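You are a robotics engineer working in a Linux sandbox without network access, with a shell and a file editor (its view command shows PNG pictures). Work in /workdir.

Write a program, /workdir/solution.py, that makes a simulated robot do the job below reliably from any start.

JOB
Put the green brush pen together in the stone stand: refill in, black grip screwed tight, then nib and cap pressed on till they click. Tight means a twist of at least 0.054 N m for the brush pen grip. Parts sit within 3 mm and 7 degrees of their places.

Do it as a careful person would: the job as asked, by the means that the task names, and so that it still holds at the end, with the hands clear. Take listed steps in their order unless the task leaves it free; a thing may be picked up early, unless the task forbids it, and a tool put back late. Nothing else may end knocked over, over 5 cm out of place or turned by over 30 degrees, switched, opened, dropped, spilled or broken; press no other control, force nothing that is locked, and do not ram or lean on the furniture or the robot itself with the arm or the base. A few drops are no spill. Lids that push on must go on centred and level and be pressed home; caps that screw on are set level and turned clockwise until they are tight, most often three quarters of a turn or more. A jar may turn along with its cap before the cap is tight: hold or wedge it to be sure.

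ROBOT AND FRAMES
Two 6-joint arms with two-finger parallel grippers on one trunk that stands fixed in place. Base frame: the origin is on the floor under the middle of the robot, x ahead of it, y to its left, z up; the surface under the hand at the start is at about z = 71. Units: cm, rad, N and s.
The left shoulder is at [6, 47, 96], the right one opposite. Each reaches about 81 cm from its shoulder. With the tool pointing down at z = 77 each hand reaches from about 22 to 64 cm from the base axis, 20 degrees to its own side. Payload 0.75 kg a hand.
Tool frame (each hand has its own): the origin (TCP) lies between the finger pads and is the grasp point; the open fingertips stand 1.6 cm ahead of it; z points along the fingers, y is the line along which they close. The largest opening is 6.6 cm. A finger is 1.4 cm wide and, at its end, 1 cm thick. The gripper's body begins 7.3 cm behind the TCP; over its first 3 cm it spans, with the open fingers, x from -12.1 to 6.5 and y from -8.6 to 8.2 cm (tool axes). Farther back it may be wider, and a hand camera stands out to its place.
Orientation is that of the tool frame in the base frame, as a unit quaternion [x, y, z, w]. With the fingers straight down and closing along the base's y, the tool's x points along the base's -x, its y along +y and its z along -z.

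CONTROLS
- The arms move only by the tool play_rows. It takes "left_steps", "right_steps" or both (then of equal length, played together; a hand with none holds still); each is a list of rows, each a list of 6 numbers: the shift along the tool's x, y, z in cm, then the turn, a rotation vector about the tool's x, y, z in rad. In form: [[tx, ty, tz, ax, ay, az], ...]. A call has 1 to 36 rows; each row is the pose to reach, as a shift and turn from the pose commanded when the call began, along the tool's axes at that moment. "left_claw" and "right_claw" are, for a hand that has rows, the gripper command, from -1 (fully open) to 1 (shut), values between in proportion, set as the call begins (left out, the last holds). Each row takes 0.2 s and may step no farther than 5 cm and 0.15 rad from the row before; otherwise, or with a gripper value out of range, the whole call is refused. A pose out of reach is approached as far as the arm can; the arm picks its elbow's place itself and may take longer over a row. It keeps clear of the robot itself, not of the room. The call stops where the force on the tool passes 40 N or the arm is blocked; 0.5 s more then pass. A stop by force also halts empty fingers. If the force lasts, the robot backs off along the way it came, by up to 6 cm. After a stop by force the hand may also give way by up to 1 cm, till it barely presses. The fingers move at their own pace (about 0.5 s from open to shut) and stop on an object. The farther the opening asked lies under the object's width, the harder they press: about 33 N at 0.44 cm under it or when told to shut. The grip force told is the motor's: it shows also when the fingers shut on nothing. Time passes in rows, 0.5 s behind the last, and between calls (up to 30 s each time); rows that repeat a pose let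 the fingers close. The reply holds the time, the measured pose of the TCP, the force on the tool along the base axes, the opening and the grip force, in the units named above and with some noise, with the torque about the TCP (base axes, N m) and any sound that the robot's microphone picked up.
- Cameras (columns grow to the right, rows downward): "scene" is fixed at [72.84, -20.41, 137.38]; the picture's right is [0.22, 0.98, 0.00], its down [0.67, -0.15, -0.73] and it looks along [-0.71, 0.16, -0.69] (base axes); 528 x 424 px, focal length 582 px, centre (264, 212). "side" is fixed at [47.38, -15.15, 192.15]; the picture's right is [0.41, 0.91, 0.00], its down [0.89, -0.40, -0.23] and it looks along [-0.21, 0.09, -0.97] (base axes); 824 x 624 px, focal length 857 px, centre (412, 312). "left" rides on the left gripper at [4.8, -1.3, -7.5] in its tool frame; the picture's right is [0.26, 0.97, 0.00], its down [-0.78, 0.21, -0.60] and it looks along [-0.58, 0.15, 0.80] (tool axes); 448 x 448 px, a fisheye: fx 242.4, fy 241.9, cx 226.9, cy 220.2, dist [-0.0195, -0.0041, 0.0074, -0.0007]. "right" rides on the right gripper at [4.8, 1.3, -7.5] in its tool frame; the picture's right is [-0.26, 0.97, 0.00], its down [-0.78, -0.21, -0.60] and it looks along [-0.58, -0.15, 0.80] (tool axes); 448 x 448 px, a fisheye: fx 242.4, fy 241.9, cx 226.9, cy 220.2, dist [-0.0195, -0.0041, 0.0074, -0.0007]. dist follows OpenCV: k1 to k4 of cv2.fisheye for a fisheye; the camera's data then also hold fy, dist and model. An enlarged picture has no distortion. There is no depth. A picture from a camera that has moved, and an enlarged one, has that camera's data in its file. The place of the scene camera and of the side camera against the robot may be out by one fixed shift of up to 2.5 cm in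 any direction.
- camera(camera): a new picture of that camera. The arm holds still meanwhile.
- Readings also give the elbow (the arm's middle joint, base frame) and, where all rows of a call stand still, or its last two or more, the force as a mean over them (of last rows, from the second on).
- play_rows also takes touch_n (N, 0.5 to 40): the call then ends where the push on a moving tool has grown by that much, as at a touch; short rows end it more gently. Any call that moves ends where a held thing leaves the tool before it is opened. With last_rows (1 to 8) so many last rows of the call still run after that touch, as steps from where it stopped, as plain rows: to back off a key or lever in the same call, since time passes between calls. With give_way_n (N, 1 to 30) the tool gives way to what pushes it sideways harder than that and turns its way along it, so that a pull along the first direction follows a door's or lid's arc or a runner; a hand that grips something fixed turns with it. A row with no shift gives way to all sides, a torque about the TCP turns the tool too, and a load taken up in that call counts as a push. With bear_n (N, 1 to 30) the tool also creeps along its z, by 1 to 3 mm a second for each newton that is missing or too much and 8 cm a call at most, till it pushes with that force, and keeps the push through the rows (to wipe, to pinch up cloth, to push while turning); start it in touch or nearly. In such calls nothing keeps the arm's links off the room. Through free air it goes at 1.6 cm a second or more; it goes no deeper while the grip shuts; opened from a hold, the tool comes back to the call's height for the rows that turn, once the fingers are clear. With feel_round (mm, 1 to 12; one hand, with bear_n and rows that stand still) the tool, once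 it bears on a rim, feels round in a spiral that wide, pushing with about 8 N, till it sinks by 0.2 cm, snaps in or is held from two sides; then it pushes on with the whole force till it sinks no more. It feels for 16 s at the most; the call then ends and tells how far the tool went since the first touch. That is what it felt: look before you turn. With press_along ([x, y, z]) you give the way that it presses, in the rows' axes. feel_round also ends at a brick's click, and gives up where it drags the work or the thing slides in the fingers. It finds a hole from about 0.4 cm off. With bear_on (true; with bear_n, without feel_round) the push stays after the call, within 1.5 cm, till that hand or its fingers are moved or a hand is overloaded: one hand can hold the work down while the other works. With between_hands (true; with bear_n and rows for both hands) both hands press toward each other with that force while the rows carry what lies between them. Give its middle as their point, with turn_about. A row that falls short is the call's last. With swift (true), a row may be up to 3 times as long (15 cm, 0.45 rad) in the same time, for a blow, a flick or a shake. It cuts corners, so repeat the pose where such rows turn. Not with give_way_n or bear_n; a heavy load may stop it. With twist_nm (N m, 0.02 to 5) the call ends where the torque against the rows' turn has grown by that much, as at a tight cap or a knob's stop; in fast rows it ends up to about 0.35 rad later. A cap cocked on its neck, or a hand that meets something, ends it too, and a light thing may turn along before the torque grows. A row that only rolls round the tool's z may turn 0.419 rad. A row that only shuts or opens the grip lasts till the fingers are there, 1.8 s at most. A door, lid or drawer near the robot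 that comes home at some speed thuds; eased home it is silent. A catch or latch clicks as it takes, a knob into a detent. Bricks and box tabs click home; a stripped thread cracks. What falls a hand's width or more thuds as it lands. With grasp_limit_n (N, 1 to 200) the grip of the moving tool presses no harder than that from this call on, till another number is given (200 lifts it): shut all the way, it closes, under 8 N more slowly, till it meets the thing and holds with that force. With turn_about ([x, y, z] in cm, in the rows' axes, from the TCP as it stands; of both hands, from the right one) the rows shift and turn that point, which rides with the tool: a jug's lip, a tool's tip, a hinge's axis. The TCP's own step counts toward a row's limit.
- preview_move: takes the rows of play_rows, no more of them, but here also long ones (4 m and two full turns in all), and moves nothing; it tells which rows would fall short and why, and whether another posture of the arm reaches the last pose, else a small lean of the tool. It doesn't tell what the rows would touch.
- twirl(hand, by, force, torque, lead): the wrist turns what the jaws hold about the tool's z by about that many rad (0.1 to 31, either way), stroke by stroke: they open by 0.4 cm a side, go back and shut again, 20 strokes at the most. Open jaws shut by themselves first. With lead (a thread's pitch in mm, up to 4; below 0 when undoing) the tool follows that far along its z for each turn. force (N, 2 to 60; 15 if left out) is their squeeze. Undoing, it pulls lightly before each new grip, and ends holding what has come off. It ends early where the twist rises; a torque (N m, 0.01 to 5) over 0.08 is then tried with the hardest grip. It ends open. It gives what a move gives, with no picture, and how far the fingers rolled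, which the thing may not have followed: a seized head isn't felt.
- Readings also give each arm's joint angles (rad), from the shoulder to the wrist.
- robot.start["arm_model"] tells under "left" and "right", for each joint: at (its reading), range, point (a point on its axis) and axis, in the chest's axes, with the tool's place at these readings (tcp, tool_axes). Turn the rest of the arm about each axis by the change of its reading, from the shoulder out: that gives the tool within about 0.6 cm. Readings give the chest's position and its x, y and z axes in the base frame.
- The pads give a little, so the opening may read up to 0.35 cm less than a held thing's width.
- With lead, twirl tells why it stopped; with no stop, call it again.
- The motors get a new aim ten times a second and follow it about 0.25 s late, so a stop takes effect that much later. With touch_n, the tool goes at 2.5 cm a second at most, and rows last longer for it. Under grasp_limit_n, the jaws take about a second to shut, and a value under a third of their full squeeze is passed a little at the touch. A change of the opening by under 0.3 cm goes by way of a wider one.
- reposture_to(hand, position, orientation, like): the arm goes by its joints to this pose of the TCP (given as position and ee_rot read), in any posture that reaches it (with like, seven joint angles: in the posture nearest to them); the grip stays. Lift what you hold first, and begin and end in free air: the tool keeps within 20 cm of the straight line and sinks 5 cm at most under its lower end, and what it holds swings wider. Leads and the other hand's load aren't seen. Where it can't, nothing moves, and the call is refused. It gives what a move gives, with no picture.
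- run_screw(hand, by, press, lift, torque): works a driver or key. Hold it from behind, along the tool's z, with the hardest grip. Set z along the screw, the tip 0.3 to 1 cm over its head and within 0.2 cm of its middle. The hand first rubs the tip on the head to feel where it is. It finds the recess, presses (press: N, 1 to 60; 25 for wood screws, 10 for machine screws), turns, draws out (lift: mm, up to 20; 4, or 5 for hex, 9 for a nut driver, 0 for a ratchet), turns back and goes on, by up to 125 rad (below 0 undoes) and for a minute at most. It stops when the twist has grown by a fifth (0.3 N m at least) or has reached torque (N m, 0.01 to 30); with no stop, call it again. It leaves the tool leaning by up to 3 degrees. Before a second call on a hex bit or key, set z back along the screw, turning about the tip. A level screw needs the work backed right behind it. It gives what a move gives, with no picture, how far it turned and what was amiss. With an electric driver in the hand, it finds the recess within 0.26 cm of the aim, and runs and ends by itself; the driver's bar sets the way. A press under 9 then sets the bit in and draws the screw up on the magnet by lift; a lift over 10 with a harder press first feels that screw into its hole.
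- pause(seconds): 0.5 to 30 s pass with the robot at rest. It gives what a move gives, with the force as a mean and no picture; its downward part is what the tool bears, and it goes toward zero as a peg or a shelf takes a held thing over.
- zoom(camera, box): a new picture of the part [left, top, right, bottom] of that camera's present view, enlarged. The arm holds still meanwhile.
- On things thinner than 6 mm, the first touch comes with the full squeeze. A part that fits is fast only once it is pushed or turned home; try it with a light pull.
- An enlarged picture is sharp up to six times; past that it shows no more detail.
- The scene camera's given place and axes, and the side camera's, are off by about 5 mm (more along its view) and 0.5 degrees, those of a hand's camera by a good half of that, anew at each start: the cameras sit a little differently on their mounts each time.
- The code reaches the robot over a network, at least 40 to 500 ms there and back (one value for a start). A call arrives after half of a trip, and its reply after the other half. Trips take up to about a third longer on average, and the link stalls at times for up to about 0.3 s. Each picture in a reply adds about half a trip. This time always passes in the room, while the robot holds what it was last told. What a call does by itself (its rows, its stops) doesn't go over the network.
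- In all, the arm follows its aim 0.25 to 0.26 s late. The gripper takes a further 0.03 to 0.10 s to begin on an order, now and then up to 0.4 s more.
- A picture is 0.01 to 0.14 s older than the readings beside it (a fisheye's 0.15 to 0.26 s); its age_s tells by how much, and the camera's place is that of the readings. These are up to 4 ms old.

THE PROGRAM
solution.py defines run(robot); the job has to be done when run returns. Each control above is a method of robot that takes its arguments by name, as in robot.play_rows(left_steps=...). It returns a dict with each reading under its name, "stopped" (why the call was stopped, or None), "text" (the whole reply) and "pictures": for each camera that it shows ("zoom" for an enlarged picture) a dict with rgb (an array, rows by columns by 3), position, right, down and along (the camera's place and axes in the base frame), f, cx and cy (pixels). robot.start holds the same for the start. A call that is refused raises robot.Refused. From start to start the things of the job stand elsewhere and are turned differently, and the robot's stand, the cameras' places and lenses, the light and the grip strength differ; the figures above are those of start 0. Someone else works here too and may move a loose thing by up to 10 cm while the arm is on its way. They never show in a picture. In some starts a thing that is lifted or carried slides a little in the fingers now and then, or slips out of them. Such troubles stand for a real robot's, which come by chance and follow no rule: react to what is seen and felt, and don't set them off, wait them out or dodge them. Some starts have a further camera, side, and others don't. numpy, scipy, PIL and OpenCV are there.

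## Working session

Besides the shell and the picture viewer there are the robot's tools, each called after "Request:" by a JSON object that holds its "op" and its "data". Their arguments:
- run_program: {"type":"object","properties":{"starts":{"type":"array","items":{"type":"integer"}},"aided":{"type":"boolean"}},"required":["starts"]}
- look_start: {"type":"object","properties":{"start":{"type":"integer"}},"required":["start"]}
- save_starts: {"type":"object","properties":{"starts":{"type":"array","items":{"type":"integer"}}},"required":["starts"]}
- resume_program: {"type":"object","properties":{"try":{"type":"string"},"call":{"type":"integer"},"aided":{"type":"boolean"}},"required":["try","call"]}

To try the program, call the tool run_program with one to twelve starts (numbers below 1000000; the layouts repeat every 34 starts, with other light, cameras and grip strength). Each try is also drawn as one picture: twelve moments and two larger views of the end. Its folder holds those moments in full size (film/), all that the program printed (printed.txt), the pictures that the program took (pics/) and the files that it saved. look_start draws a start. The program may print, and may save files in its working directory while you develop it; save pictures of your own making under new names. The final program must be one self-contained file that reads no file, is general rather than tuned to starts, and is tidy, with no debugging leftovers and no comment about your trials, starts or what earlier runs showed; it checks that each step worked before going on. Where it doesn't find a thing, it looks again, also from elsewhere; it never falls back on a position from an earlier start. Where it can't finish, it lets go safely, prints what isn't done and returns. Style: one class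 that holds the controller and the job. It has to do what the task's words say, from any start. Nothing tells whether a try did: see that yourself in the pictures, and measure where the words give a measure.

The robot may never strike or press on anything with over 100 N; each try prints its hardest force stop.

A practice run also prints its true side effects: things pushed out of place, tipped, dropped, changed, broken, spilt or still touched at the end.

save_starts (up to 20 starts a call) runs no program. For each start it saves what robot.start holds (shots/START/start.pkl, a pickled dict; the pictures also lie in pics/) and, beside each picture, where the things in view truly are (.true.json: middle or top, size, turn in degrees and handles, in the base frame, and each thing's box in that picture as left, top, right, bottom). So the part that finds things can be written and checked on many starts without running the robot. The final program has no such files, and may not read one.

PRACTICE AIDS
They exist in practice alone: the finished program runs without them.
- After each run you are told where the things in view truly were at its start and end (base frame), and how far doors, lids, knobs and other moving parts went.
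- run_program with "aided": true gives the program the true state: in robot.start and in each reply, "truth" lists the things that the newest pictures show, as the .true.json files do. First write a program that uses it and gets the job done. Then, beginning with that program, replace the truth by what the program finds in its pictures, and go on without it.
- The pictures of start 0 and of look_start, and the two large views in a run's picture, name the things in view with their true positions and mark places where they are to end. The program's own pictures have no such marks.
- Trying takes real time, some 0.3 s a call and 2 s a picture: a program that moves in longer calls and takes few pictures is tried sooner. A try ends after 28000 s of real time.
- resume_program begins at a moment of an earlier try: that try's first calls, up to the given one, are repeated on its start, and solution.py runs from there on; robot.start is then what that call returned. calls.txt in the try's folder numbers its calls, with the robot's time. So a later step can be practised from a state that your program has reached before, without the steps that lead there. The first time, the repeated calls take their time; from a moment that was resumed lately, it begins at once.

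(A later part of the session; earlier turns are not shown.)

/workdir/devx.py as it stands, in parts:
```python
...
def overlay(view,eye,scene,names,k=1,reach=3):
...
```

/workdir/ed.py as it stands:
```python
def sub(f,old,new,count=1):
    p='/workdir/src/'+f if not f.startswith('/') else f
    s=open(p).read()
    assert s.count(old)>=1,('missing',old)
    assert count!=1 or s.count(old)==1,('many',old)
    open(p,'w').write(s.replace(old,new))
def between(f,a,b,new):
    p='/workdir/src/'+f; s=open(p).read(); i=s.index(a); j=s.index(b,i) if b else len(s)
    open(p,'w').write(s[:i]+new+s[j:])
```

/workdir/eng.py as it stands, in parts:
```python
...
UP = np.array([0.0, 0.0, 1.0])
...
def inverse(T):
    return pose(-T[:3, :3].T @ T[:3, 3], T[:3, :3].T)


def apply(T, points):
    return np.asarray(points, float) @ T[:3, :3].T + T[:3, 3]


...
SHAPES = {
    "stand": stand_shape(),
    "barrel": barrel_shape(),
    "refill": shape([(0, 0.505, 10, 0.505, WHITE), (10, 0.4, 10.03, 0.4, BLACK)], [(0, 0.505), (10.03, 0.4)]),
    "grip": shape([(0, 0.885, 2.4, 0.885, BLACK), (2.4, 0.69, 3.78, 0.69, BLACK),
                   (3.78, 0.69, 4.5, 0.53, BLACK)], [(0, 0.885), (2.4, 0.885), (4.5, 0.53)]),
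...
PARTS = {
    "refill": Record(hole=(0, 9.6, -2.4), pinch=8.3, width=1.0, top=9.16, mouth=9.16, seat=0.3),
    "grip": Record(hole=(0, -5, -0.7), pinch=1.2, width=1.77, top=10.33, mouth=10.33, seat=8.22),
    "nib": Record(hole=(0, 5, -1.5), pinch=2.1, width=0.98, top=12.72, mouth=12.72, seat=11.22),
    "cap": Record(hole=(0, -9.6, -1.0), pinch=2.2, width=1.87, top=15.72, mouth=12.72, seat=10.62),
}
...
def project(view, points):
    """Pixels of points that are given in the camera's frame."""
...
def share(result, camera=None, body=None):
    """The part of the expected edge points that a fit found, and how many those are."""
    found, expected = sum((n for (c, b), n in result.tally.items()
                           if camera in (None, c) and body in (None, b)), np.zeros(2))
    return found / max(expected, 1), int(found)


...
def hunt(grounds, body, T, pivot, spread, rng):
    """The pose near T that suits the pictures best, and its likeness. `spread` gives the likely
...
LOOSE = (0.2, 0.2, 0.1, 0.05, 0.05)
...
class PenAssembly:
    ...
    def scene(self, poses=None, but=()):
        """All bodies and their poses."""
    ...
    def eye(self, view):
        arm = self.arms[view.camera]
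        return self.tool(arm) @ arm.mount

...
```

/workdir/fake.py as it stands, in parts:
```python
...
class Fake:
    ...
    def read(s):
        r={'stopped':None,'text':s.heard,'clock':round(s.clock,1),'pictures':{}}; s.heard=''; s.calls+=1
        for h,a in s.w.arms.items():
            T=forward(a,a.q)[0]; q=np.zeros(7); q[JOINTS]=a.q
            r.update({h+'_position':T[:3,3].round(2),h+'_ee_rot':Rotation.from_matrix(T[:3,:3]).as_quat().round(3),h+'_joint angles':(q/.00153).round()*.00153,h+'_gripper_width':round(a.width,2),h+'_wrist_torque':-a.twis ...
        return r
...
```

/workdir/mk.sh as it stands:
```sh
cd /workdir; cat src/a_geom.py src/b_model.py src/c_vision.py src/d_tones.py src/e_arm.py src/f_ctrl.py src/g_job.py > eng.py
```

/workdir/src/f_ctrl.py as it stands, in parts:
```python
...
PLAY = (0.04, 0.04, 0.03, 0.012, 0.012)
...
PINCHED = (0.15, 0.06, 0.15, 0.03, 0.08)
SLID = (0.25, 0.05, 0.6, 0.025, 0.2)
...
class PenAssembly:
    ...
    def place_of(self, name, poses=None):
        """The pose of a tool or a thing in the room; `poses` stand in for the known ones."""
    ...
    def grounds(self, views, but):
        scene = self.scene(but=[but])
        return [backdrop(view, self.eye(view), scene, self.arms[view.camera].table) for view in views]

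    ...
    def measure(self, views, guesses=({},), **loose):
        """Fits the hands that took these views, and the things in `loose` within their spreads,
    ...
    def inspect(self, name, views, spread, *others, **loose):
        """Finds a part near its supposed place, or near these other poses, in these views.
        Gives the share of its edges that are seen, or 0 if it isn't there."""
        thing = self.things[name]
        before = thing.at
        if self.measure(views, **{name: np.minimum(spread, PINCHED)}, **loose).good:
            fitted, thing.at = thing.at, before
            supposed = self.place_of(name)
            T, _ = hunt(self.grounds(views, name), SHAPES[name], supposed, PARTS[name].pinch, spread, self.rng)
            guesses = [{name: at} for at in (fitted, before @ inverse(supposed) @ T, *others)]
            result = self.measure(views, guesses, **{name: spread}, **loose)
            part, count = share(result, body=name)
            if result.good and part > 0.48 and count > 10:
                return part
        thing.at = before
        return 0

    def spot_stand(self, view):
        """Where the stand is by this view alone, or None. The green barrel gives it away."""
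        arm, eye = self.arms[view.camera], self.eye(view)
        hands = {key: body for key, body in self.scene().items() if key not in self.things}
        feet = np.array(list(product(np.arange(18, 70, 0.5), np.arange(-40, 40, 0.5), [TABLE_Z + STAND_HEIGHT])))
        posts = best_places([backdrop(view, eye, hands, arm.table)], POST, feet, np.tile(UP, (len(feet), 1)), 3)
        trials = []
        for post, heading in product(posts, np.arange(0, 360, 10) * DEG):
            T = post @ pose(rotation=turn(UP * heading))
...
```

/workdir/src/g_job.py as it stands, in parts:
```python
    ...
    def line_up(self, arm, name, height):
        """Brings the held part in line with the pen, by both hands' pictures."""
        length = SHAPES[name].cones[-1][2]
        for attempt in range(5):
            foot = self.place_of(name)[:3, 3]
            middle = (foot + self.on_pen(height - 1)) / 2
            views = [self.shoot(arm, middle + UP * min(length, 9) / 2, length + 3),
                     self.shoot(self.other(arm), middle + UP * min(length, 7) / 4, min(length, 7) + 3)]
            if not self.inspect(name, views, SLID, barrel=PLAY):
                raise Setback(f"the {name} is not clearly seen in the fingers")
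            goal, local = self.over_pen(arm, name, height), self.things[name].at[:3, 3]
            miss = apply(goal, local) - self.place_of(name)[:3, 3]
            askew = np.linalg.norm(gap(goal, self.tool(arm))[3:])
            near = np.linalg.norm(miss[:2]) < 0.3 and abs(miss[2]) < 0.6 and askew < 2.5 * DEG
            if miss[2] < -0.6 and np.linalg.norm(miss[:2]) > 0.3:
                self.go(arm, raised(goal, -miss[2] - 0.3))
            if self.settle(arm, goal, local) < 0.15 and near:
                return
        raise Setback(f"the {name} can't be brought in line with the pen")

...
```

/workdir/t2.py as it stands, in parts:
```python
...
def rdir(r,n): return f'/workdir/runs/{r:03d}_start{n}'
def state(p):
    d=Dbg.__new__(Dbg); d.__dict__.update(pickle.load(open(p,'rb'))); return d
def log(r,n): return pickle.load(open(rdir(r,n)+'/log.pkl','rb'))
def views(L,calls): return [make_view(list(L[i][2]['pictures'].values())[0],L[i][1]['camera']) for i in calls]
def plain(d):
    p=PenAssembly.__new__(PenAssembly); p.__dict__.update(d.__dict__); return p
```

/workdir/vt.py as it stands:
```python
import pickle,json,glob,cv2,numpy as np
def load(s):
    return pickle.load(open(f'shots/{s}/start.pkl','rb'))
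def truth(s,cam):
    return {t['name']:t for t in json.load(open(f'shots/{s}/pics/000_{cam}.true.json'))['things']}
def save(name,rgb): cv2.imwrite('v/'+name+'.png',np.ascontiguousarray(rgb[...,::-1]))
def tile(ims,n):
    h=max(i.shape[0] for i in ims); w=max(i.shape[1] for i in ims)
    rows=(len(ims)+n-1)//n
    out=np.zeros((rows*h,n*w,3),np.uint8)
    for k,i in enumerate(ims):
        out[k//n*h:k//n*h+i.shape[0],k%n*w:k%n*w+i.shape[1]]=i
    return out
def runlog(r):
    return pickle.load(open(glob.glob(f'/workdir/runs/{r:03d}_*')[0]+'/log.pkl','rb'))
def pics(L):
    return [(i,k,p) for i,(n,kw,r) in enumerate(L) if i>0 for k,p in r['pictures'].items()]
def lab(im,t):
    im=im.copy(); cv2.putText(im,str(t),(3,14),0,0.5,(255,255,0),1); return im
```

```bash
cd /workdir && grep -a "## SLIDE" runs/025_*/dbg.txt | awk '{printf "%s %s %s dz %.2f dx %.2f a %.0f\n", substr($1,15,14),$4,"",$5,$6,$7}' | column -c 200; awk '/## SLIDE cap/{f=1} f{print; n++} n>34{exit}' runs/025_start1715/dbg.txt | cut -c1-190; sed -n 150,362p src/c_vision.py
```

```text
239 ## SLIDE cap -0.7757338356858297 -0.1027760324766903 4.900665863999558
241 see BAD r.sta=50/51 r.gri=43/47 r.nib=72/74 r.cap=78/210 l.nib=55/78 l.cap=27/183 0.4s
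      cap [-0.18 -0.23 14.18] tilt [3.69 3.39] tips at [ 0.04 -0.    3.04] axis in tool [-32.96   0.2 ]
241 >> inspect cap .. (0.25, 0.05, 0.6, 0.025, 0.2) -> 0 cpu 0.6 clock 618.1
      TRUE [-0.2 -0.1 17.8] 2 EST [-0.   -0.07 16.96]
Setback in pressing the cap on: the cap is not clearly seen in the fingers
242 r mv 10 by [ -9.6  -14.67  -0.64] miss [-0.01  0.1   0.6 ] dq [  3 -12  -3  -6   2   6] F [-0.5, -1.2, -1.9] w 1.8
243 l mv 16 by [-10.05  -1.02   7.63] miss [-0.04  0.08  0.06] dq [ 1 -5  3 -3 -1  5] F [1.1, -3.3, 0.0] w 6.6
245 see ok l.sta=120/122 l.bar=34/34 l.gri=33/33 l.nib=29/34 0.2s
245 see ok r.sta=118/121 r.bar=3/3 r.nib=3/6 r.cap=16/111 0.2s
245 >> survey cap -> None cpu 2.6 clock 629.9
246 l mv 3 by [-1.59  2.52  0.03] miss [-0.09 -0.03  0.18] dq [ 1 -7  2  7  0 -7] F [-2.7, 0.4, -4.4] w 6.6
247 r mv 10 by [ 9.34 14.66  0.59] miss [-0.04 -0.02 -0.1 ] dq [-1  2 -2  6  4  1] F [2.2, 4.6, 0.6] w 1.8
247 >> watch_pose left [37.87  2.77 85.53] .. -> [39.87 17.63 85.53] cpu 0.8 clock 638.8
248 l mv 25 by [15.52 -1.81 -8.13] miss [ 0.05 -0.08  0.13] dq [ 0 -2 -1  3  0 -7] F [2.1, -1.0, 0.8] w 6.6
249 see ok l.sta=175/176 l.bar=32/32 l.gri=39/41 l.nib=27/34 l.cap=8/64 0.2s
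      left corr [-0.   -0.06  0.06] [0.04 0.08 0.05]
251 see BAD r.sta=29/30 r.gri=29/29 r.nib=69/73 r.cap=78/197 l.nib=49/71 l.cap=23/178 0.5s
      cap [-0.03  0.08 14.88] tilt [ 0.26 -0.13] tips at [ 0.04 -0.    3.04] axis in tool [-32.96   0.2 ]
251 >> inspect cap .. (0.25, 0.05, 0.6, 0.025, 0.2) -> 0 cpu 0.6 clock 648.3
      TRUE [-0.3  0.  18.5] 3 EST [-0.02  0.07 17.67]
Setback in pressing the cap on: the cap is not clearly seen in the fingers
252 r mv 10 by [ -9.33 -14.77  -1.16] miss [0.   0.1  0.41] dq [-1 -8 -1  7 -1 -6] F [1.2, 1.7, -0.8] w 1.8
253 l mv 17 by [-13.89  -0.66   7.65] miss [-0.07 -0.02 -0.04] dq [ 3  0  2 -3 -2  9] F [0.0, -3.4, -3.0] w 6.6
255 see ok l.sta=119/121 l.bar=34/34 l.gri=33/33 l.nib=29/34 0.2s
      left corr [0.06 0.01 0.01] [ 0.03 -0.13  0.05]
255 see ok r.sta=117/121 r.bar=1/1 r.nib=4/8 r.cap=16/111 0.2s
255 >> survey cap -> None cpu 2.9 clock 660.9
256 l mv 3 by [-1.59  2.62  0.11] miss [-0.03 -0.03  0.19] dq [ 0 -6  0  7  0 -7] F [-1.8, 0.7, -1.6] w 6.6
257 r mv 10 by [ 9.33 14.67  0.77] miss [ 0.08 -0.05  0.15] dq [-1 -2  0 -3  1  1] F [-1.7, -7.7, -2.8] w 1.8
257 >> watch_pose left [37.87  2.77 85.53] .. -> [39.89 17.63 85.53] cpu 0.8 clock 669.9
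258 l mv 25 by [15.48 -1.8  -8.12] miss [ 0.03 -0.06  0.09] dq [ 1 -1 -2  0  1 -3] F [1.8, -1.4, 1.6] w 6.6
259 see ok l.sta=177/178 l.bar=32/32 l.gri=39/41 l.nib=25/34 l.cap=8/62 0.3s
      left corr [-0.05 -0.02  0.02] [ 0.08  0.09 -0.01]
261 see BAD r.sta=27/29 r.gri=25/27 r.nib=70/73 r.cap=78/188 l.nib=44/66 l.cap=23/174 0.4s
    crease = np.all(material[:2] == STONE, 0)
    keep = own.any(0) & ~hidden.any(0) & ((material[0] != material[1]) | crease)
    change = TONES[material[0]] - TONES[material[1]]
    keep &= crease | (np.linalg.norm(change, axis=1) > 0.05)
    change[:, 0] -= np.clip(change[:, 0], -0.35, 0.35)          # shade can undo a small step
    vague = crease | np.any(material[:2] == WHITE, 0) & (np.linalg.norm(change, axis=1) < 0.4)
    return Record(owner=owner[keep], points=points[keep], pixels=pixels[keep],
                  normals=normals[keep], change=change[keep], vague=vague[keep])


def strength(edges, difference):
    """How well measured changes of tone (..., edge, 3) suit the expected ones."""
    along = np.sum(difference * unit(edges.change), -1)
    size = np.linalg.norm(difference, axis=-1)
    return np.where(edges.vague, size, np.maximum(along, 0) * 0.8 + size * 0.2)


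def find_edges(view, edges, reach):
    """For each edge point the offset along its normal to the likeliest edge in the picture,
    and that edge's weight."""
    steps = np.arange(-reach - 1.5, reach + 1.51, 0.5)
    line = edges.pixels + steps[:, None, None] * edges.normals
    side = edges.normals[:, ::-1] * [1, -1]
    profile = sum(sample(view.image, line + k * side) for k in (-1.2, 0, 1.2)) / 3
    response = strength(edges, profile[4:] - profile[:-4])
    middle, at = response[1:-1], steps[3:-3, None]
    peak = (middle >= response[:-2]) & (middle > response[2:])
    enough = 0.03 + 0.2 * np.linalg.norm(edges.change, axis=1) * ~edges.vague
    quality = middle / (middle + enough)
    best = np.argmax(peak * quality * np.exp(-0.35 * (at / reach) ** 2), 0)
    column = np.arange(len(best))
    before, here, after = (response[best + k, column] for k in range(3))
    fine = np.clip(0.5 * (before - after) / np.minimum(before - 2 * here + after, -1e-6), -1, 1)
    weight = np.clip(quality[best, column] * 3.5 - 1, 0, 1) * peak[best, column]
    return at[best, 0] + 0.5 * fine, weight


def to_pixels(view, eye, scene, edges):
    pixels = np.zeros((len(edges.owner), 2))
    back = inverse(eye)
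    for number, (_, T) in enumerate(scene.values()):
        mine = edges.owner == number
        if mine.any():
            pixels[mine] = project(view, apply(back @ T, edges.points[mine]))
    return pixels


def fit(views, arrange, spread, names, start=None, reaches=(6, 4, 2.5, 2)):
    """Fits unknowns to the edges in several views.

    arrange(x) gives the cameras' poses and the scene {name: (shape, pose)}; spread is the prior
    standard deviation of each unknown about zero. A reach is in pixels of a view that has a
    focal length of 250; enlarged views search wider in proportion, less so at the end.
    """
    spread = np.asarray(spread, float)
    x = np.zeros(len(spread)) if start is None else np.array(start, float)
    for reach in reaches:
        eyes, scene = arrange(x)
        matches = []
        for view in views:
            edges = visible_edges(view, eyes[view.camera], scene, names)
            if len(edges.owner):
                wide = round(2 + (reach - 2) * max(1, view.focal[0] / 300) + 0.01, 0)
                matches.append((view, edges, *find_edges(view, edges, wide), wide))
        if not matches:
            return Record(x=x, cov=np.diag(spread ** 2), tally={})

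        def misfit(values):
            cameras, bodies = arrange(values)
            return np.concatenate([
                np.sum((to_pixels(v, cameras[v.camera], bodies, e) - e.pixels) * e.normals, 1) - at
                for v, e, at, _, _ in matches])

        weight = np.concatenate([m[3] for m in matches])
        width = np.concatenate([np.full(len(m[3]), m[4], float) for m in matches])
        residual = misfit(x)
        slopes = np.array([(misfit(x + 1e-4 * row) - residual) / 1e-4 for row in np.eye(len(x))]).T
        step = np.zeros(len(x))
        for tightness in (1.0, 0.6, 0.4, 0.3, 0.25, 0.25):
            left = residual + slopes @ step
            w = weight / (1 + (left / (tightness * width + 0.1)) ** 2) ** 2 / 4
            normal = slopes.T @ (slopes * w[:, None]) + np.diag(spread ** -2)
            step = -np.linalg.solve(normal, slopes.T @ (w * residual) + x / spread ** 2)
        x = x + step
    good = (weight > 0.3) & (np.abs(residual + slopes @ step) < 1.2)
    tally = {}
    keys = [(v.camera, list(scene)[n]) for v, e, *_ in matches for n in e.owner]
    for key, hit in zip(keys, good):
        tally[key] = tally.get(key, 0) + np.array([hit, 1])
    return Record(x=x, cov=np.linalg.inv(normal), tally=tally)


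def share(result, camera=None, body=None):
    """The part of the expected edge points that a fit found, and how many those are."""
    found, expected = sum((n for (c, b), n in result.tally.items()
                           if camera in (None, c) and body in (None, b)), np.zeros(2))
    return found / max(expected, 1), int(found)


def contrast(view, edges, pixels, normals, width):
    """How well the picture suits edges laid at each of many trial places (trial, edge, 2)."""
    difference = sample(view.image, pixels + width * normals) - sample(view.image, pixels - width * normals)
    size = np.linalg.norm(edges.change, axis=1) + 1e-6
    along = np.sum(difference * edges.change, -1) / size
    across = np.sqrt(np.maximum(np.sum(difference ** 2, -1) - along ** 2, 0))
    value = np.clip((along - 0.5 * across) / (0.5 * size), -0.3, 1)
    return np.sum(value * in_view(view, pixels) * ~edges.vague, -1) / max(np.sum(~edges.vague), 1)


def shake_fit(view, eye, scene, names, pivot, cov, rng):
    """The step of the camera about `pivot`, drawn from `cov`, that lays the edges best."""
    edges = visible_edges(view, eye, scene, names, step=6)
    points = np.zeros((len(edges.owner), 3))
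    for number, (_, T) in enumerate(scene.values()):
        points[edges.owner == number] = apply(T, edges.points[edges.owner == number])
    if len(points) < 20:
        return np.zeros(6)
    mean, floor = np.zeros(6), cov * 0.03 ** 2
    for width, tries in ((4, 3000), (3, 1200), (3, 800), (2, 600), (1.5, 400)):
        steps = rng.multivariate_normal(mean, cov, tries)
        moved = (points - pivot - steps[:, None, :3]) @ Rotation.from_rotvec(steps[:, 3:]).as_matrix() + pivot
        score = contrast(view, edges, project(view, apply(inverse(eye), moved)), edges.normals, width)
        best = steps[np.argsort(-score)[:25]]
        mean, cov = best.mean(0), np.cov(best.T) * 1.3 + floor
    return mean


def table_tone(view):
    """The tone of the pale table in a whole picture."""
    flat = view.image[::4, ::4].reshape(-1, 3)
    low, high = np.percentile(flat[:, 0], [65, 92])
    return np.median(flat[(flat[:, 0] >= low) & (flat[:, 0] <= high)], 0)


def backdrop(view, eye, scene, table):
    """A view made ready for `likeness`: how much each pixel looks like each material, less
    what the known bodies of `scene` explain, and how far away those are."""
    bright, green, warm = np.moveaxis(view.image - table, -1, 0)
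    looks = np.zeros((*bright.shape, METAL), np.float32)
    looks[..., GREEN] = (green - 0.05) / 0.08
    looks[..., BRASS] = (warm - 0.17) / 0.15
    looks[..., BLACK] = np.minimum((-0.5 - bright) / 0.35, (0.17 - green) / 0.08)
    looks[..., WHITE] = np.minimum((bright + 0.85) / 0.3, (0.2 - np.hypot(warm, green)) / 0.08)
    size = view.image.shape[1::-1]
    grid = np.stack(np.meshgrid(*(np.arange(1.5, n, 4) for n in size)), -1)
    depth, _, material = (a.reshape(grid.shape[:2]) for a in cast(scene, eye, rays(view, grid).reshape(-1, 3)))
    material[material == METAL] = BLACK
    known = np.stack([(material == m) & (m > STONE) for m in range(METAL)], -1).astype(np.float32)
    nearness = cv2.dilate((1 / depth).astype(np.float32), np.ones((2, 2)))
    maps = [view.image, np.clip(looks, 0, 1), cv2.resize(known, size), cv2.resize(nearness, size)[..., None]]
    return Record(view=view, back=inverse(eye), maps=np.concatenate(maps, -1, dtype=np.float32))


def likeness(ground, body, feet, axes, slack):
    """How well a picture suits a round body at each of many places (about -0.4 to 0.6, and 0 where
    it would be hidden): it must have its colours just inside its outline and others just outside."""
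    rows = [(z0 + f * (z1 - z0), r0 + f * (r1 - r0), stuff) for z0, r0, z1, r1, stuff in body.cones
            if z1 - z0 > 0.2 for n in [int((z1 - z0) / 0.9) + 1] for f in (np.arange(n) + 0.5) / n]
    ends = [(body.cones[0][0], *rows[0][1:]), (body.cones[-1][2], body.cones[-1][3], body.cones[-1][4])]
    z, radius, stuff = np.array(rows + rows + ends).T
    weight = np.r_[np.full(2 * len(rows), 0.3 / len(rows)), 0.2, 0.2]
    axes = (axes @ ground.back[:3, :3].T)[:, None]
    centres = apply(ground.back, feet)[:, None] + z[:, None] * axes
    ray = unit(centres)
    outward = unit(np.cross(axes, ray))
    outward[:, -2:] = np.cross(ray[:, -2:], outward[:, -2:])
    outward[:, len(rows):-1] *= -1
    radius = np.tile(radius, (len(feet), 1))
    radius[:, -2:] *= np.abs(np.sum(axes * ray[:, -2:], -1))
    depth = radius - slack
    depth[:, :-2] = np.maximum(depth[:, :-2], 0)
    inner, outer = (project(ground.view, centres + by[..., None] * outward) for by in (depth, radius + slack))
    inside, outside = sample(ground.maps, inner), sample(ground.maps, outer)
    column, stuff = np.arange(len(z)), stuff.astype(int)
    step = np.linalg.norm(inside[..., :3] - outside[..., :3], axis=-1)
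    match = inside[:, column, 3 + stuff] * step / (step + np.where(stuff == WHITE, 0.04, 0.12))
    match *= np.where(stuff == WHITE, 1, 1 - 0.7 * outside[:, column, 3 + stuff])
    free = 1 - np.maximum(inside[:, column, 3 + METAL + stuff], outside[:, column, 3 + METAL + stuff])
    shown = inside[..., -1] * (np.linalg.norm(centres, axis=-1) - 1.3) < 1
    return ((match - 0.35) * free * shown * in_view(ground.view, outer) * (centres[..., 2] > 0.5)) @ weight


def best_places(grounds, body, feet, axes, count, slack=0.4):
    """The poses, well apart, at which the pictures suit a body best among the given ones."""
    parts = np.array_split(np.arange(len(feet)), len(feet) // 10000 + 1)
    score = np.concatenate([sum(np.maximum(likeness(ground, body, feet[i], axes[i], slack), -0.1)
                                for ground in grounds) for i in parts])
    found = []
    for _ in range(count):
        i = np.argmax(score)
        found.append(pose(feet[i], align(UP, axes[i])))
        score[(np.linalg.norm(feet - feet[i], axis=1) < 2) & (axes @ axes[i] > 0.8)] = -1
    return found


def hunt(grounds, body, T, pivot, spread, rng):
    """The pose near T that suits the pictures best, and its likeness. `spread` gives the likely
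    shifts along, and tilts about, the axes of T at the height `pivot`."""
    spread = np.asarray(spread, float)
    mean, cov = np.zeros(5), np.eye(5) * 1.3 ** 2
    finest = max(0.1, min(1.6 * np.linalg.norm(apply(g.back, T[:3, 3])) / g.view.focal[0] for g in grounds))
    for slack, tries in ((0.4, 1500), (0.3, 600), (0.22, 500), (0.15, 400), (0.1, 300), (0.1, 300)):
        draws = rng.multivariate_normal(mean, cov, tries)
        draws[0] = mean
        steps = draws * spread
        axes = Rotation.from_rotvec(np.c_[steps[:, 3:], np.zeros(tries)]).apply(UP)
        feet = apply(T, steps[:, :3] + pivot * (UP - axes))
        axes = axes @ T[:3, :3].T
        score = sum(likeness(ground, body, feet, axes, max(slack, finest)) for ground in grounds)
        order = np.argsort(0.004 * np.sum(draws ** 2, 1) - score)[:25]
        mean, cov = draws[order].mean(0), np.cov(draws[order].T) * 1.4 + np.eye(5) * 0.03 ** 2
    axis = unit(axes[order].mean(0))
    return pose(feet[order].mean(0), align(T[:3, 2], axis) @ T[:3, :3]), float(score[order].mean())bash: column: command not found
```

```bash
cd /workdir && python - <<'E'
from ed import *
between('f_ctrl.py','''        before = thing.at
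        if self.measure(views, **{name: np.minimum''','    def spot_stand(self','''        before = thing.at
        self.measure(views, **{name: np.minimum(spread, PINCHED)}, **loose)
        fitted, thing.at = thing.at, before
        supposed = self.place_of(name)
        T, _ = hunt(self.grounds(views, name), SHAPES[name], supposed, PARTS[name].pinch, spread, self.rng)
        guesses = [{name: at} for at in (fitted, before @ inverse(supposed) @ T, *others)]
        result = self.measure(views, guesses, **{name: spread}, **loose)
        part, count = share(result, body=name)
        if result.good and part > 0.48 and count > 10:
            return part
        thing.at = before
        return 0

''')
sub('g_job.py','''            if not self.inspect(name, views, SLID, barrel=PLAY):
''','''            if not any(self.inspect(name, views, np.multiply(SLID, wide), barrel=PLAY) for wide in (1, 2)):
''')
E
sh mk.sh; cat t2.py t4.py; for s in 1741 1776 1884 1962 1993; do grep -a -A6 "## SLIDE" runs/025_start$s/dbg.txt | grep -a -B4 -A1 "inspect.*-> 0 " | cut -c1-170; done;  grep -a -B6 "no longer" runs/025_start1776/dbg.txt runs/025_start1884/dbg.txt -h | cut -c1-170
```

```text
from fake import *
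import glob
def rdir(r,n): return f'/workdir/runs/{r:03d}_start{n}'
def state(p):
    d=Dbg.__new__(Dbg); d.__dict__.update(pickle.load(open(p,'rb'))); return d
def log(r,n): return pickle.load(open(rdir(r,n)+'/log.pkl','rb'))
def views(L,calls): return [make_view(list(L[i][2]['pictures'].values())[0],L[i][1]['camera']) for i in calls]
def plain(d):
    p=PenAssembly.__new__(PenAssembly); p.__dict__.update(d.__dict__); return p
# planner coverage: parts lying anywhere
from fake import *
LAY={2:0,8:0,1:0,6:0,0:0,11:0,15:0,10:0,3:0,7:0,14:0,13:0,9:0}
def world(n):
    f=Fake.__new__(Fake); f.picture=lambda *a:None; Fake.__init__(f,n); w=f.w
    for a in w.arms.values(): a.errors*=.3
    return w
if __name__=='__main__':
  rng=np.random.default_rng(int(sys.argv[1]))
  for n in map(int,sys.argv[2:]):
    w=world(n); out=[]
    w.things['grip'].at=pose(PARTS['grip'].hole)
    for name,p in PARTS.items():
        t=time.time(); sp=w.spare_places(name); res=''
        for k in range(4):
            xy=rng.uniform([-6,-14],[13,14]); ax=level(rng.uniform(0,7)); L=SHAPES[name].cones[-1][2]
            on=[distance_to([(SHAPES['stand'],np.eye(4))],np.array([[*(xy+ax[:2]*e*L/2),-1]]))[0] for e in(-1,0,1)]
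            if on[1]>0 and min(on)<1: xy[0]=5+L/2
            w.things[name]=Record(on='stand',at=pose(np.r_[xy,p.width/2-(4.6 if on[1]>0 else 0)]-ax*L/2,align(UP,ax)))
            try:
                for hop in range(3):
                    arm,hold=w.plan_pick(name); g=inverse(hold); g[:3,:3]=frame(g[:3,2],[0,1,0]); sl=np.arccos(-g[2,2])/DEG
                    res+=f'{arm.name[0]}{sl:.0f}'+('f' if g[0,2]>0 else '')
                    if sl<62 and w.best_over_pen(arm,name,g)[1] is not None: break
                    T=w.best_laid_down(arm,name,g,sp)[1]; w.put(name,'stand',nudge(T@g,rng.normal(size=6)*[.4,.4,0,0,0,.08])); res+='>'
            except Setback: res+='X(%.0f,%.0f,%.0f)'%(*xy,np.arctan2(ax[1],ax[0])/DEG)
            res+=' '
        out.append(f'{name}[{len(sp)}] {res}')
        w.things[name]=Record(on='barrel',at=pose(UP*p.seat))
    print(n,' | '.join(out),flush=True)
42 ## SLIDE refill 0.43832967768954134 -0.024448624099179084 8.218458941237008
44 see BAD l.sta=125/126 l.bar=26/49 l.gri=22/30 l.nib=34/34 l.cap=26/33 l.ref=33/85 r.sta=14/21 r.bar=70/101 r.nib=7/7 r.ref=13/128 0.4s
      refill [-0.56  1.14  8.8 ] tilt [ 5.  -6.7] tips at [0.09 0.   7.79] axis in tool [-35.44   0.66]
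44 >> inspect refill .. (0.25, 0.05, 0.6, 0.025, 0.2) -> 0 cpu 0.5 clock 127.9
      TRUE [ 0.3  0.1 13.2] 1 EST [-0.12  0.56 13.76]
38 ## SLIDE refill -0.022782328259411955 -0.10010565637396898 5.050764287810534
40 see BAD l.sta=159/160 l.bar=31/44 l.gri=21/32 l.nib=25/29 l.cap=29/37 l.ref=43/84 r.sta=6/6 r.bar=74/108 r.nib=13/13 r.ref=3/134 0.5s
      refill [-0.39  0.76  8.38] tilt [ 2.59 -4.24] tips at [ 0.07 -0.    8.25] axis in tool [-24.11  -0.39]
40 >> inspect refill .. (0.25, 0.05, 0.6, 0.025, 0.2) -> 0 cpu 0.7 clock 118.1
      TRUE [ 0.1  0.  13.3] 1 EST [-0.17  0.39 13.37]
37 ## SLIDE refill 0.3266448505817112 0.06466748832098962 -9.877947402198881
39 see BAD l.sta=144/149 l.bar=29/63 l.gri=24/36 l.nib=31/35 l.cap=29/40 l.ref=66/89 r.bar=71/108 r.ref=4/129 0.5s
      refill [ 1.22 -0.59  8.76] tilt [-8.21  4.87] tips at [-0.06 -0.    8.01] axis in tool [-10.03   0.12]
39 >> inspect refill .. (0.25, 0.05, 0.6, 0.025, 0.2) -> 0 cpu 0.6 clock 104.7
      TRUE [ 0.   0.1 13.3] 0 EST [ 0.5  -0.16 13.71]
36 ## SLIDE refill -0.5109870540413288 -0.04070529570573264 9.025973824018793
38 see BAD l.sta=154/155 l.bar=9/34 l.gri=20/32 l.nib=28/28 l.cap=31/37 l.ref=47/87 r.bar=100/118 r.nib=0/4 r.ref=5/134 0.5s
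      refill [-0.79  1.1   7.9 ] tilt [ 5.4  -7.16] tips at [-0.08  0.    8.71] axis in tool [-27.38   0.03]
38 >> inspect refill .. (0.25, 0.05, 0.6, 0.025, 0.2) -> 0 cpu 0.6 clock 107.6
      TRUE [ 0.   0.  13.3] 1 EST [-0.32  0.47 12.86]
231 see ok r.sta=173/187 r.bar=38/38 r.gri=44/58 r.nib=28/45 r.cap=24/54 0.3s
      cap [ 0.1  -9.68 -1.12] tilt [-0.8   0.83]
231 see ok r.sta=174/187 r.bar=38/38 r.gri=40/58 r.nib=26/45 r.cap=25/54 0.6s
      cap [ 0.11 -9.67 -1.12] tilt [-1.03  0.77]
231 >> inspect cap .. (0.2, 0.2, 0.1, 0.05, 0.05) -> 0 cpu 1.2 clock 661.7
      TRUE [ 0.  -9.6  1.8] 0 EST [ 0.03 -9.64  1.67]
Setback in pressing the cap on: the cap is no longer where it was
--
238 see ok r.sta=176/190 r.bar=38/38 r.gri=45/58 r.nib=33/45 r.cap=25/55 0.3s
      cap [ 0.08 -9.73 -1.08] tilt [-0.49  1.37]
238 see ok r.sta=176/190 r.bar=38/38 r.gri=43/58 r.nib=30/45 r.cap=26/55 0.6s
      cap [ 0.11 -9.75 -1.07] tilt [-0.76  1.29]
238 >> inspect cap .. (0.2, 0.2, 0.1, 0.05, 0.05) -> 0 cpu 1.3 clock 685.1
      TRUE [ 0.  -9.6  1.8] 0 EST [ 0.   -9.66  1.73]
Setback in pressing the cap on: the cap is no longer where it was
--
245 see ok r.sta=176/191 r.bar=35/39 r.gri=36/57 r.nib=25/44 r.cap=32/54 0.3s
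      cap [-0.13 -9.56 -1.1 ] tilt [ 1.58 -0.51]
245 see ok r.sta=175/191 r.bar=35/39 r.gri=36/57 r.nib=24/44 r.cap=26/55 0.5s
      cap [ 0.02 -9.54 -1.09] tilt [ 0.14 -0.92]
245 >> inspect cap .. (0.2, 0.2, 0.1, 0.05, 0.05) -> 0 cpu 1.1 clock 706.2
      TRUE [ 0.  -9.6  1.8] 0 EST [-0.03 -9.58  1.72]
Setback in pressing the cap on: the cap is no longer where it was
--
235 >> plan_pick nib -> ('left', array([-1.31, -0.01,  2.8 ])) cpu 4.2 clock 605.9
236 l mv 22 by [ 22.92  -4.18 -19.02] miss [-0.07 -0.02 -0.1 ] dq [ 2  0  0 -7 -4  3] F [-6.5, 1.3, 0.1] w 2.42
237 see BAD l.sta=16/17 l.bar=2/2 l.nib=23/73 0.2s
      nib [ 9.    4.75 -3.66] tilt [-2.1  56.39]
237 >> inspect nib .. (0.2, 0.2, 0.1, 0.05, 0.05) -> 0 cpu 0.3 clock 623.5
      TRUE [ 8.9  7.  -4.1] 90 EST [ 8.91  6.97 -4.05]
Setback in pressing the nib on: the nib is no longer where it was
```

```bash
cd /workdir && cat ov.py; python - <<'E'
from t2 import *
L=log(25,1776)
ims=[]
for c in (231,238):
    d=state(rdir(25,1776)+f'/st/{c}.pkl'); p=plain(d); v=views(L,[c])[0]
    r=p.measure([v],cap=LOOSE); sc=p.scene(); names=[k for k in sc if isinstance(k,str)]
    px=project(v,apply(inverse(p.eye(v)),apply(p.place_of('cap'),UP*3))); k=5
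    a=overlay(v,p.eye(v),sc,names,k); b=cv2.resize(v.rgb,None,fx=k,fy=k,interpolation=cv2.INTER_CUBIC)
    x,y=(px*k).astype(int); x=max(x,300); y=max(y,300)
    ims.append(np.hstack([a[y-300:y+300,x-300:x+300],b[y-300:y+300,x-300:x+300]]))
cv2.imwrite('v/t.png',ims[0][...,::-1])
E
```

```text
import sys,glob,cv2,numpy as np
from vt import *
ims=[]
for spec in sys.argv[1:]:
    r,n,ks=spec.split(':')
    for k in ks.split(','):
        im=cv2.imread(f'runs/{int(r):03d}_start{n}/ov/{int(k):03d}.jpg')[...,::-1]
        for j in range(0,im.shape[1],448): ims.append(lab(np.ascontiguousarray(im[:448,j:j+448]),f'{n}:{k}'))
save('t',tile(ims[:16],4 if len(ims)>4 else 2))
```

View /workdir/v/t.png

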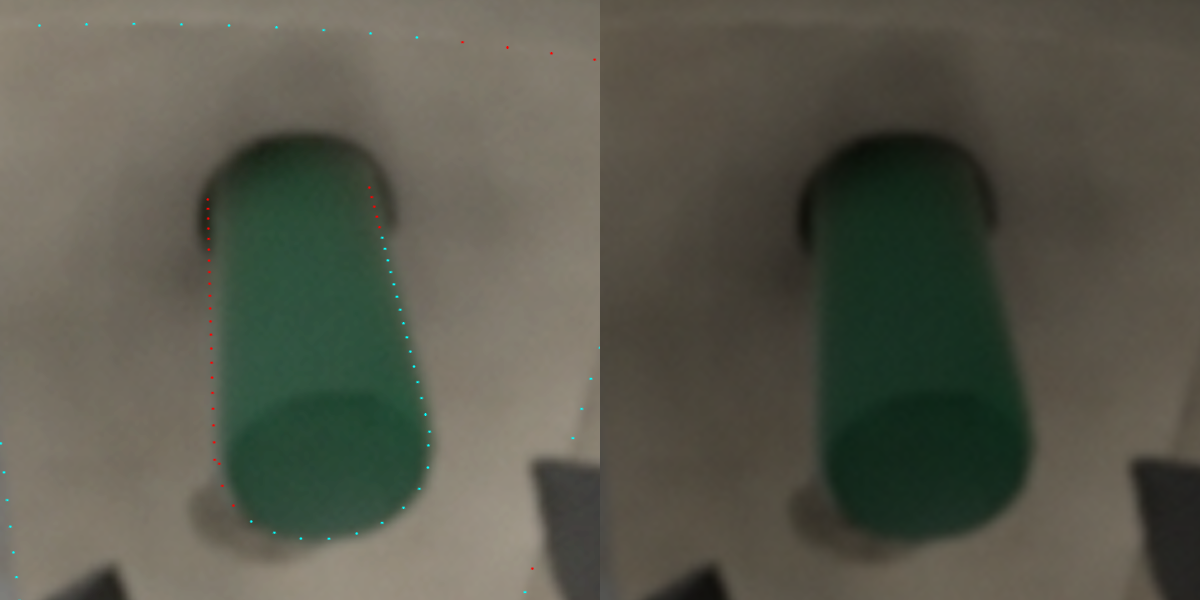

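```bash
cd /workdir && python - <<'E'
import glob,re,numpy as np,collections
D=collections.defaultdict(list)
for f in glob.glob('runs/0[12]*/dbg.txt'):
    L=open(f).read().split('\n')
    for i,l in enumerate(L):
        m=re.match(r'(\d+) >> inspect (\w+) \.\. (\(.*?\)).*-> (\S+)',l)
        if not m: continue
        j=i
        while ' see ' not in L[j]: j-=1
        t=re.findall(r'([lr])\.'+m[2][:3]+r'=(\d+)/(\d+)',L[j]); a=sum(int(x[1]) for x in t); b=sum(int(x[2]) for x in t)
        nv=len(set(re.findall(r' ([lr])\.',L[j])))
        tr=re.match(r'\s+TRUE \[(.*?)\] \S+ EST \[(.*?)\]',L[i+1])
        err=np.linalg.norm(np.array(tr[1].split(),float)-np.array(tr[2].split(),float)) if tr else -1
        D[m[2],m[3][:10],nv].append((a/max(b,1),err,a))
for k in sorted(D):
    v=np.array(sorted(D[k])); print(k,len(v),'med %.2f'%np.median(v[:,0]),' '.join(f'{s:.2f}({e:.1f})' for s,e,a in v[:7]),'mincount',v[v[:,0]>.48,2].min())
E
```

```text
('cap', '(0.04, 0.0', 1) 2 med 0.81 0.72(0.1) 0.90(0.0) mincount 71.0
('cap', '(0.04, 0.0', 2) 39 med 0.89 0.04(11.3) 0.05(13.4) 0.71(0.1) 0.73(0.0) 0.75(0.1) 0.82(0.0) 0.84(0.0) mincount 335.0
('cap', '(0.2, 0.2,', 1) 81 med 0.77 0.46(0.1) 0.47(0.1) 0.47(0.1) 0.55(0.1) 0.57(0.2) 0.62(0.1) 0.62(0.1) mincount 31.0
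('cap', '(0.2, 0.2,', 2) 50 med 0.74 0.29(0.4) 0.32(0.3) 0.36(0.4) 0.39(0.4) 0.40(0.6) 0.45(0.7) 0.46(0.3) mincount 96.0
('cap', '(0.25, 0.0', 2) 146 med 0.87 0.25(0.8) 0.27(0.8) 0.27(0.9) 0.27(0.8) 0.27(0.9) 0.28(0.8) 0.40(0.5) mincount 187.0
('grip', '(0.04, 0.0', 2) 77 med 0.90 0.08(8.4) 0.80(0.1) 0.81(0.0) 0.81(0.1) 0.82(0.1) 0.83(0.1) 0.84(0.1) mincount 253.0
('grip', '(0.2, 0.2,', 1) 80 med 0.77 0.54(0.1) 0.57(0.1) 0.58(0.1) 0.60(0.1) 0.62(0.1) 0.63(0.1) 0.63(0.1) mincount 22.0
('grip', '(0.2, 0.2,', 2) 64 med 0.88 0.26(0.2) 0.38(0.3) 0.40(0.3) 0.42(0.2) 0.43(0.2) 0.43(0.3) 0.44(0.2) mincount 81.0
('grip', '(0.25, 0.0', 2) 84 med 0.89 0.61(0.1) 0.77(0.1) 0.78(0.0) 0.79(0.1) 0.80(0.2) 0.80(0.0) 0.81(0.1) mincount 135.0
('nib', '(0.04, 0.0', 2) 39 med 0.90 0.08(13.6) 0.10(11.1) 0.22(11.7) 0.76(0.1) 0.78(0.1) 0.83(0.1) 0.83(0.1) mincount 169.0
('nib', '(0.2, 0.2,', 1) 81 med 0.95 0.32(0.1) 0.60(0.1) 0.65(0.1) 0.65(0.1) 0.69(0.1) 0.70(0.1) 0.71(0.1) mincount 35.0
('nib', '(0.2, 0.2,', 2) 58 med 0.92 0.27(0.6) 0.30(0.6) 0.31(0.6) 0.32(1.3) 0.32(0.8) 0.34(0.2) 0.36(0.4) mincount 55.0
('nib', '(0.25, 0.0', 2) 72 med 0.86 0.64(0.1) 0.65(0.1) 0.66(0.1) 0.68(0.0) 0.69(0.2) 0.70(0.1) 0.70(0.1) mincount 140.0
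('refill', '(0.04, 0.0', 2) 43 med 0.87 0.01(9.6) 0.06(3.0) 0.42(0.6) 0.70(0.1) 0.73(0.1) 0.74(0.0) 0.77(0.0) mincount 58.0
('refill', '(0.2, 0.2,', 1) 80 med 0.95 0.76(0.5) 0.77(0.1) 0.78(0.6) 0.79(0.6) 0.79(0.1) 0.82(0.0) 0.85(0.0) mincount 38.0
('refill', '(0.2, 0.2,', 2) 40 med 0.88 0.54(0.5) 0.72(0.6) 0.81(0.0) 0.81(0.1) 0.81(0.1) 0.82(0.1) 0.83(0.1) mincount 179.0
('refill', '(0.25, 0.0', 2) 83 med 0.80 0.18(0.8) 0.21(0.5) 0.22(0.8) 0.24(0.7) 0.32(0.7) 0.63(0.2) 0.66(0.1) mincount 142.0
```

```bash
cd /workdir && cat > vz.py <<'E'
# vz.py RUN START CALL NAME : overlay round a part
from t2 import *
r,n,c,name=int(sys.argv[1]),int(sys.argv[2]),int(sys.argv[3]),sys.argv[4]
L=log(r,n); p=plain(state(rdir(r,n)+f'/st/{c}.pkl')); vs=views(L,[i for i in (c-1,c) if L[i][0] in('camera','zoom')])
print(p.inspect(name,vs,eval(sys.argv[5]) if len(sys.argv)>5 else LOOSE), p.things[name].at[:3,3],p.things[name].at[:3,2])
sc=p.scene(); names=[k for k in sc if isinstance(k,str)]; ims=[]
for v in vs:
    k=3 if v.dist is not None else 1.34; k=int(k*100)/100
    px=project(v,apply(inverse(p.eye(v)),apply(p.place_of(name),UP*2)))
    a=overlay(v,p.eye(v),sc,names,k); x,y=np.clip((px*k).astype(int),299,len(a)-299)
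    ims.append(a[y-299:y+299,x-299:x+299])
cv2.imwrite('v/t.png',np.hstack(ims)[...,::-1])
E
python vz.py 25 1884 237 nib; awk '/## DROP/{f=1} f{print} />> lift/{if(f&&n++>0)exit}' runs/025_start1884/dbg.txt | grep -a ">>\|TRUE" | cut -c1-150 | head -50
```

```text
0 [ 9.    4.75 -3.66] [-0.04  0.98 -0.17]
207 >> inspect nib .. (0.04, 0.04, 0.5, 0.03, 0.03) [ 0.    0.   11.22] -> 0 cpu 3.3 clock 524.0
      TRUE [0.2 9.  0.5] 85 EST [-0.01  0.05 10.68]
207 >> seat_gap nib -> inf cpu 3.4 clock 524.0
209 >> inspect nib .. (0.2, 0.2, 0.1, 0.05, 0.05) -> 0.847 cpu 2.2 clock 524.0
      TRUE [0.2 9.  0.5] 85 EST [0.25 9.   0.52]
209 >> inspect nib .. (0.2, 0.2, 0.1, 0.05, 0.05) -> 0 cpu 2.1 clock 524.0
      TRUE [0.2 9.  0.5] 85 EST [0.23 9.01 0.43]
209 >> confirm nib [44.21 17.97 75.67] -> True cpu 4.9 clock 524.0
      TRUE [0.2 9.  0.5] 85 EST [0.25 9.   0.52]
209 >> search nib .. [44.28  6.16 75.6 ] 20 -> True cpu 12.3 clock 524.0
      TRUE [0.2 9.  0.5] 85 EST [0.25 9.   0.52]
209 >> survey nib -> None cpu 17.2 clock 524.0
209 >> plan_pick nib -> ('left', array([0.51, 1.35, 2.46])) cpu 7.1 clock 524.0
211 >> inspect nib .. (0.2, 0.2, 0.1, 0.05, 0.05) -> 0.878 cpu 1.3 clock 552.9
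      TRUE [0.2 9.  0.5] 85 EST [0.25 8.98 0.49]
213 >> inspect nib .. (0.2, 0.2, 0.1, 0.05, 0.05) -> 0.873 cpu 1.3 clock 556.6
      TRUE [0.2 9.  0.5] 85 EST [0.27 8.98 0.43]
215 >> pick nib -> left cpu 10.7 clock 561.6
218 >> lift left nib -> None cpu 0.1 clock 567.9
230 >> let_go left nib stand -> None cpu 0.0 clock 598.9
230 >> lay_down left nib -> None cpu 3.8 clock 598.9
235 >> inspect nib .. (0.2, 0.2, 0.1, 0.05, 0.05) -> 0.729 cpu 2.1 clock 605.9
      TRUE [ 8.9  7.  -4.1] 90 EST [ 8.91  6.97 -4.05]
235 >> inspect nib .. (0.2, 0.2, 0.1, 0.05, 0.05) -> 0 cpu 2.2 clock 605.9
      TRUE [ 8.9  7.  -4.1] 90 EST [ 9.22  7.15 -4.31]
235 >> confirm nib [53.58 11.31 71.4 ] -> True cpu 4.8 clock 605.9
      TRUE [ 8.9  7.  -4.1] 90 EST [ 8.91  6.97 -4.05]
235 >> survey nib -> None cpu 6.9 clock 605.9
235 >> plan_pick nib -> ('left', array([-1.31, -0.01,  2.8 ])) cpu 4.2 clock 605.9
237 >> inspect nib .. (0.2, 0.2, 0.1, 0.05, 0.05) -> 0 cpu 0.3 clock 623.5
      TRUE [ 8.9  7.  -4.1] 90 EST [ 8.91  6.97 -4.05]
240 >> find_stand .. -> True cpu 14.7 clock 631.0
244 >> inspect nib .. (0.2, 0.2, 0.1, 0.05, 0.05) -> 0.782 cpu 2.2 clock 631.0
      TRUE [ 9.1  6.9 -4.1] 90 EST [ 9.13  6.84 -4.  ]
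244 >> inspect nib .. (0.2, 0.2, 0.1, 0.05, 0.05) -> 0 cpu 2.0 clock 631.0
      TRUE [ 9.1  6.9 -4.1] 90 EST [ 9.3   7.02 -4.14]
244 >> confirm nib [52.97 11.24 71.94] -> True cpu 4.8 clock 631.0
      TRUE [ 9.1  6.9 -4.1] 90 EST [ 9.13  6.84 -4.  ]
244 >> survey nib -> None cpu 23.5 clock 631.0
244 >> plan_pick nib -> ('left', array([-1.31, -0.  ,  2.8 ])) cpu 5.0 clock 631.0
246 >> inspect nib .. (0.2, 0.2, 0.1, 0.05, 0.05) -> 0.694 cpu 0.8 clock 666.3
      TRUE [ 9.1  6.9 -4.1] 90 EST [ 9.19  6.85 -4.07]
249 >> inspect nib .. (0.2, 0.2, 0.1, 0.05, 0.05) -> 0.646 cpu 1.0 clock 671.5
      TRUE [ 9.1  6.9 -4.1] 90 EST [ 9.18  6.84 -4.08]
251 >> pick nib -> left cpu 8.2 clock 676.3
254 >> lift left nib -> None cpu 0.1 clock 682.6
```

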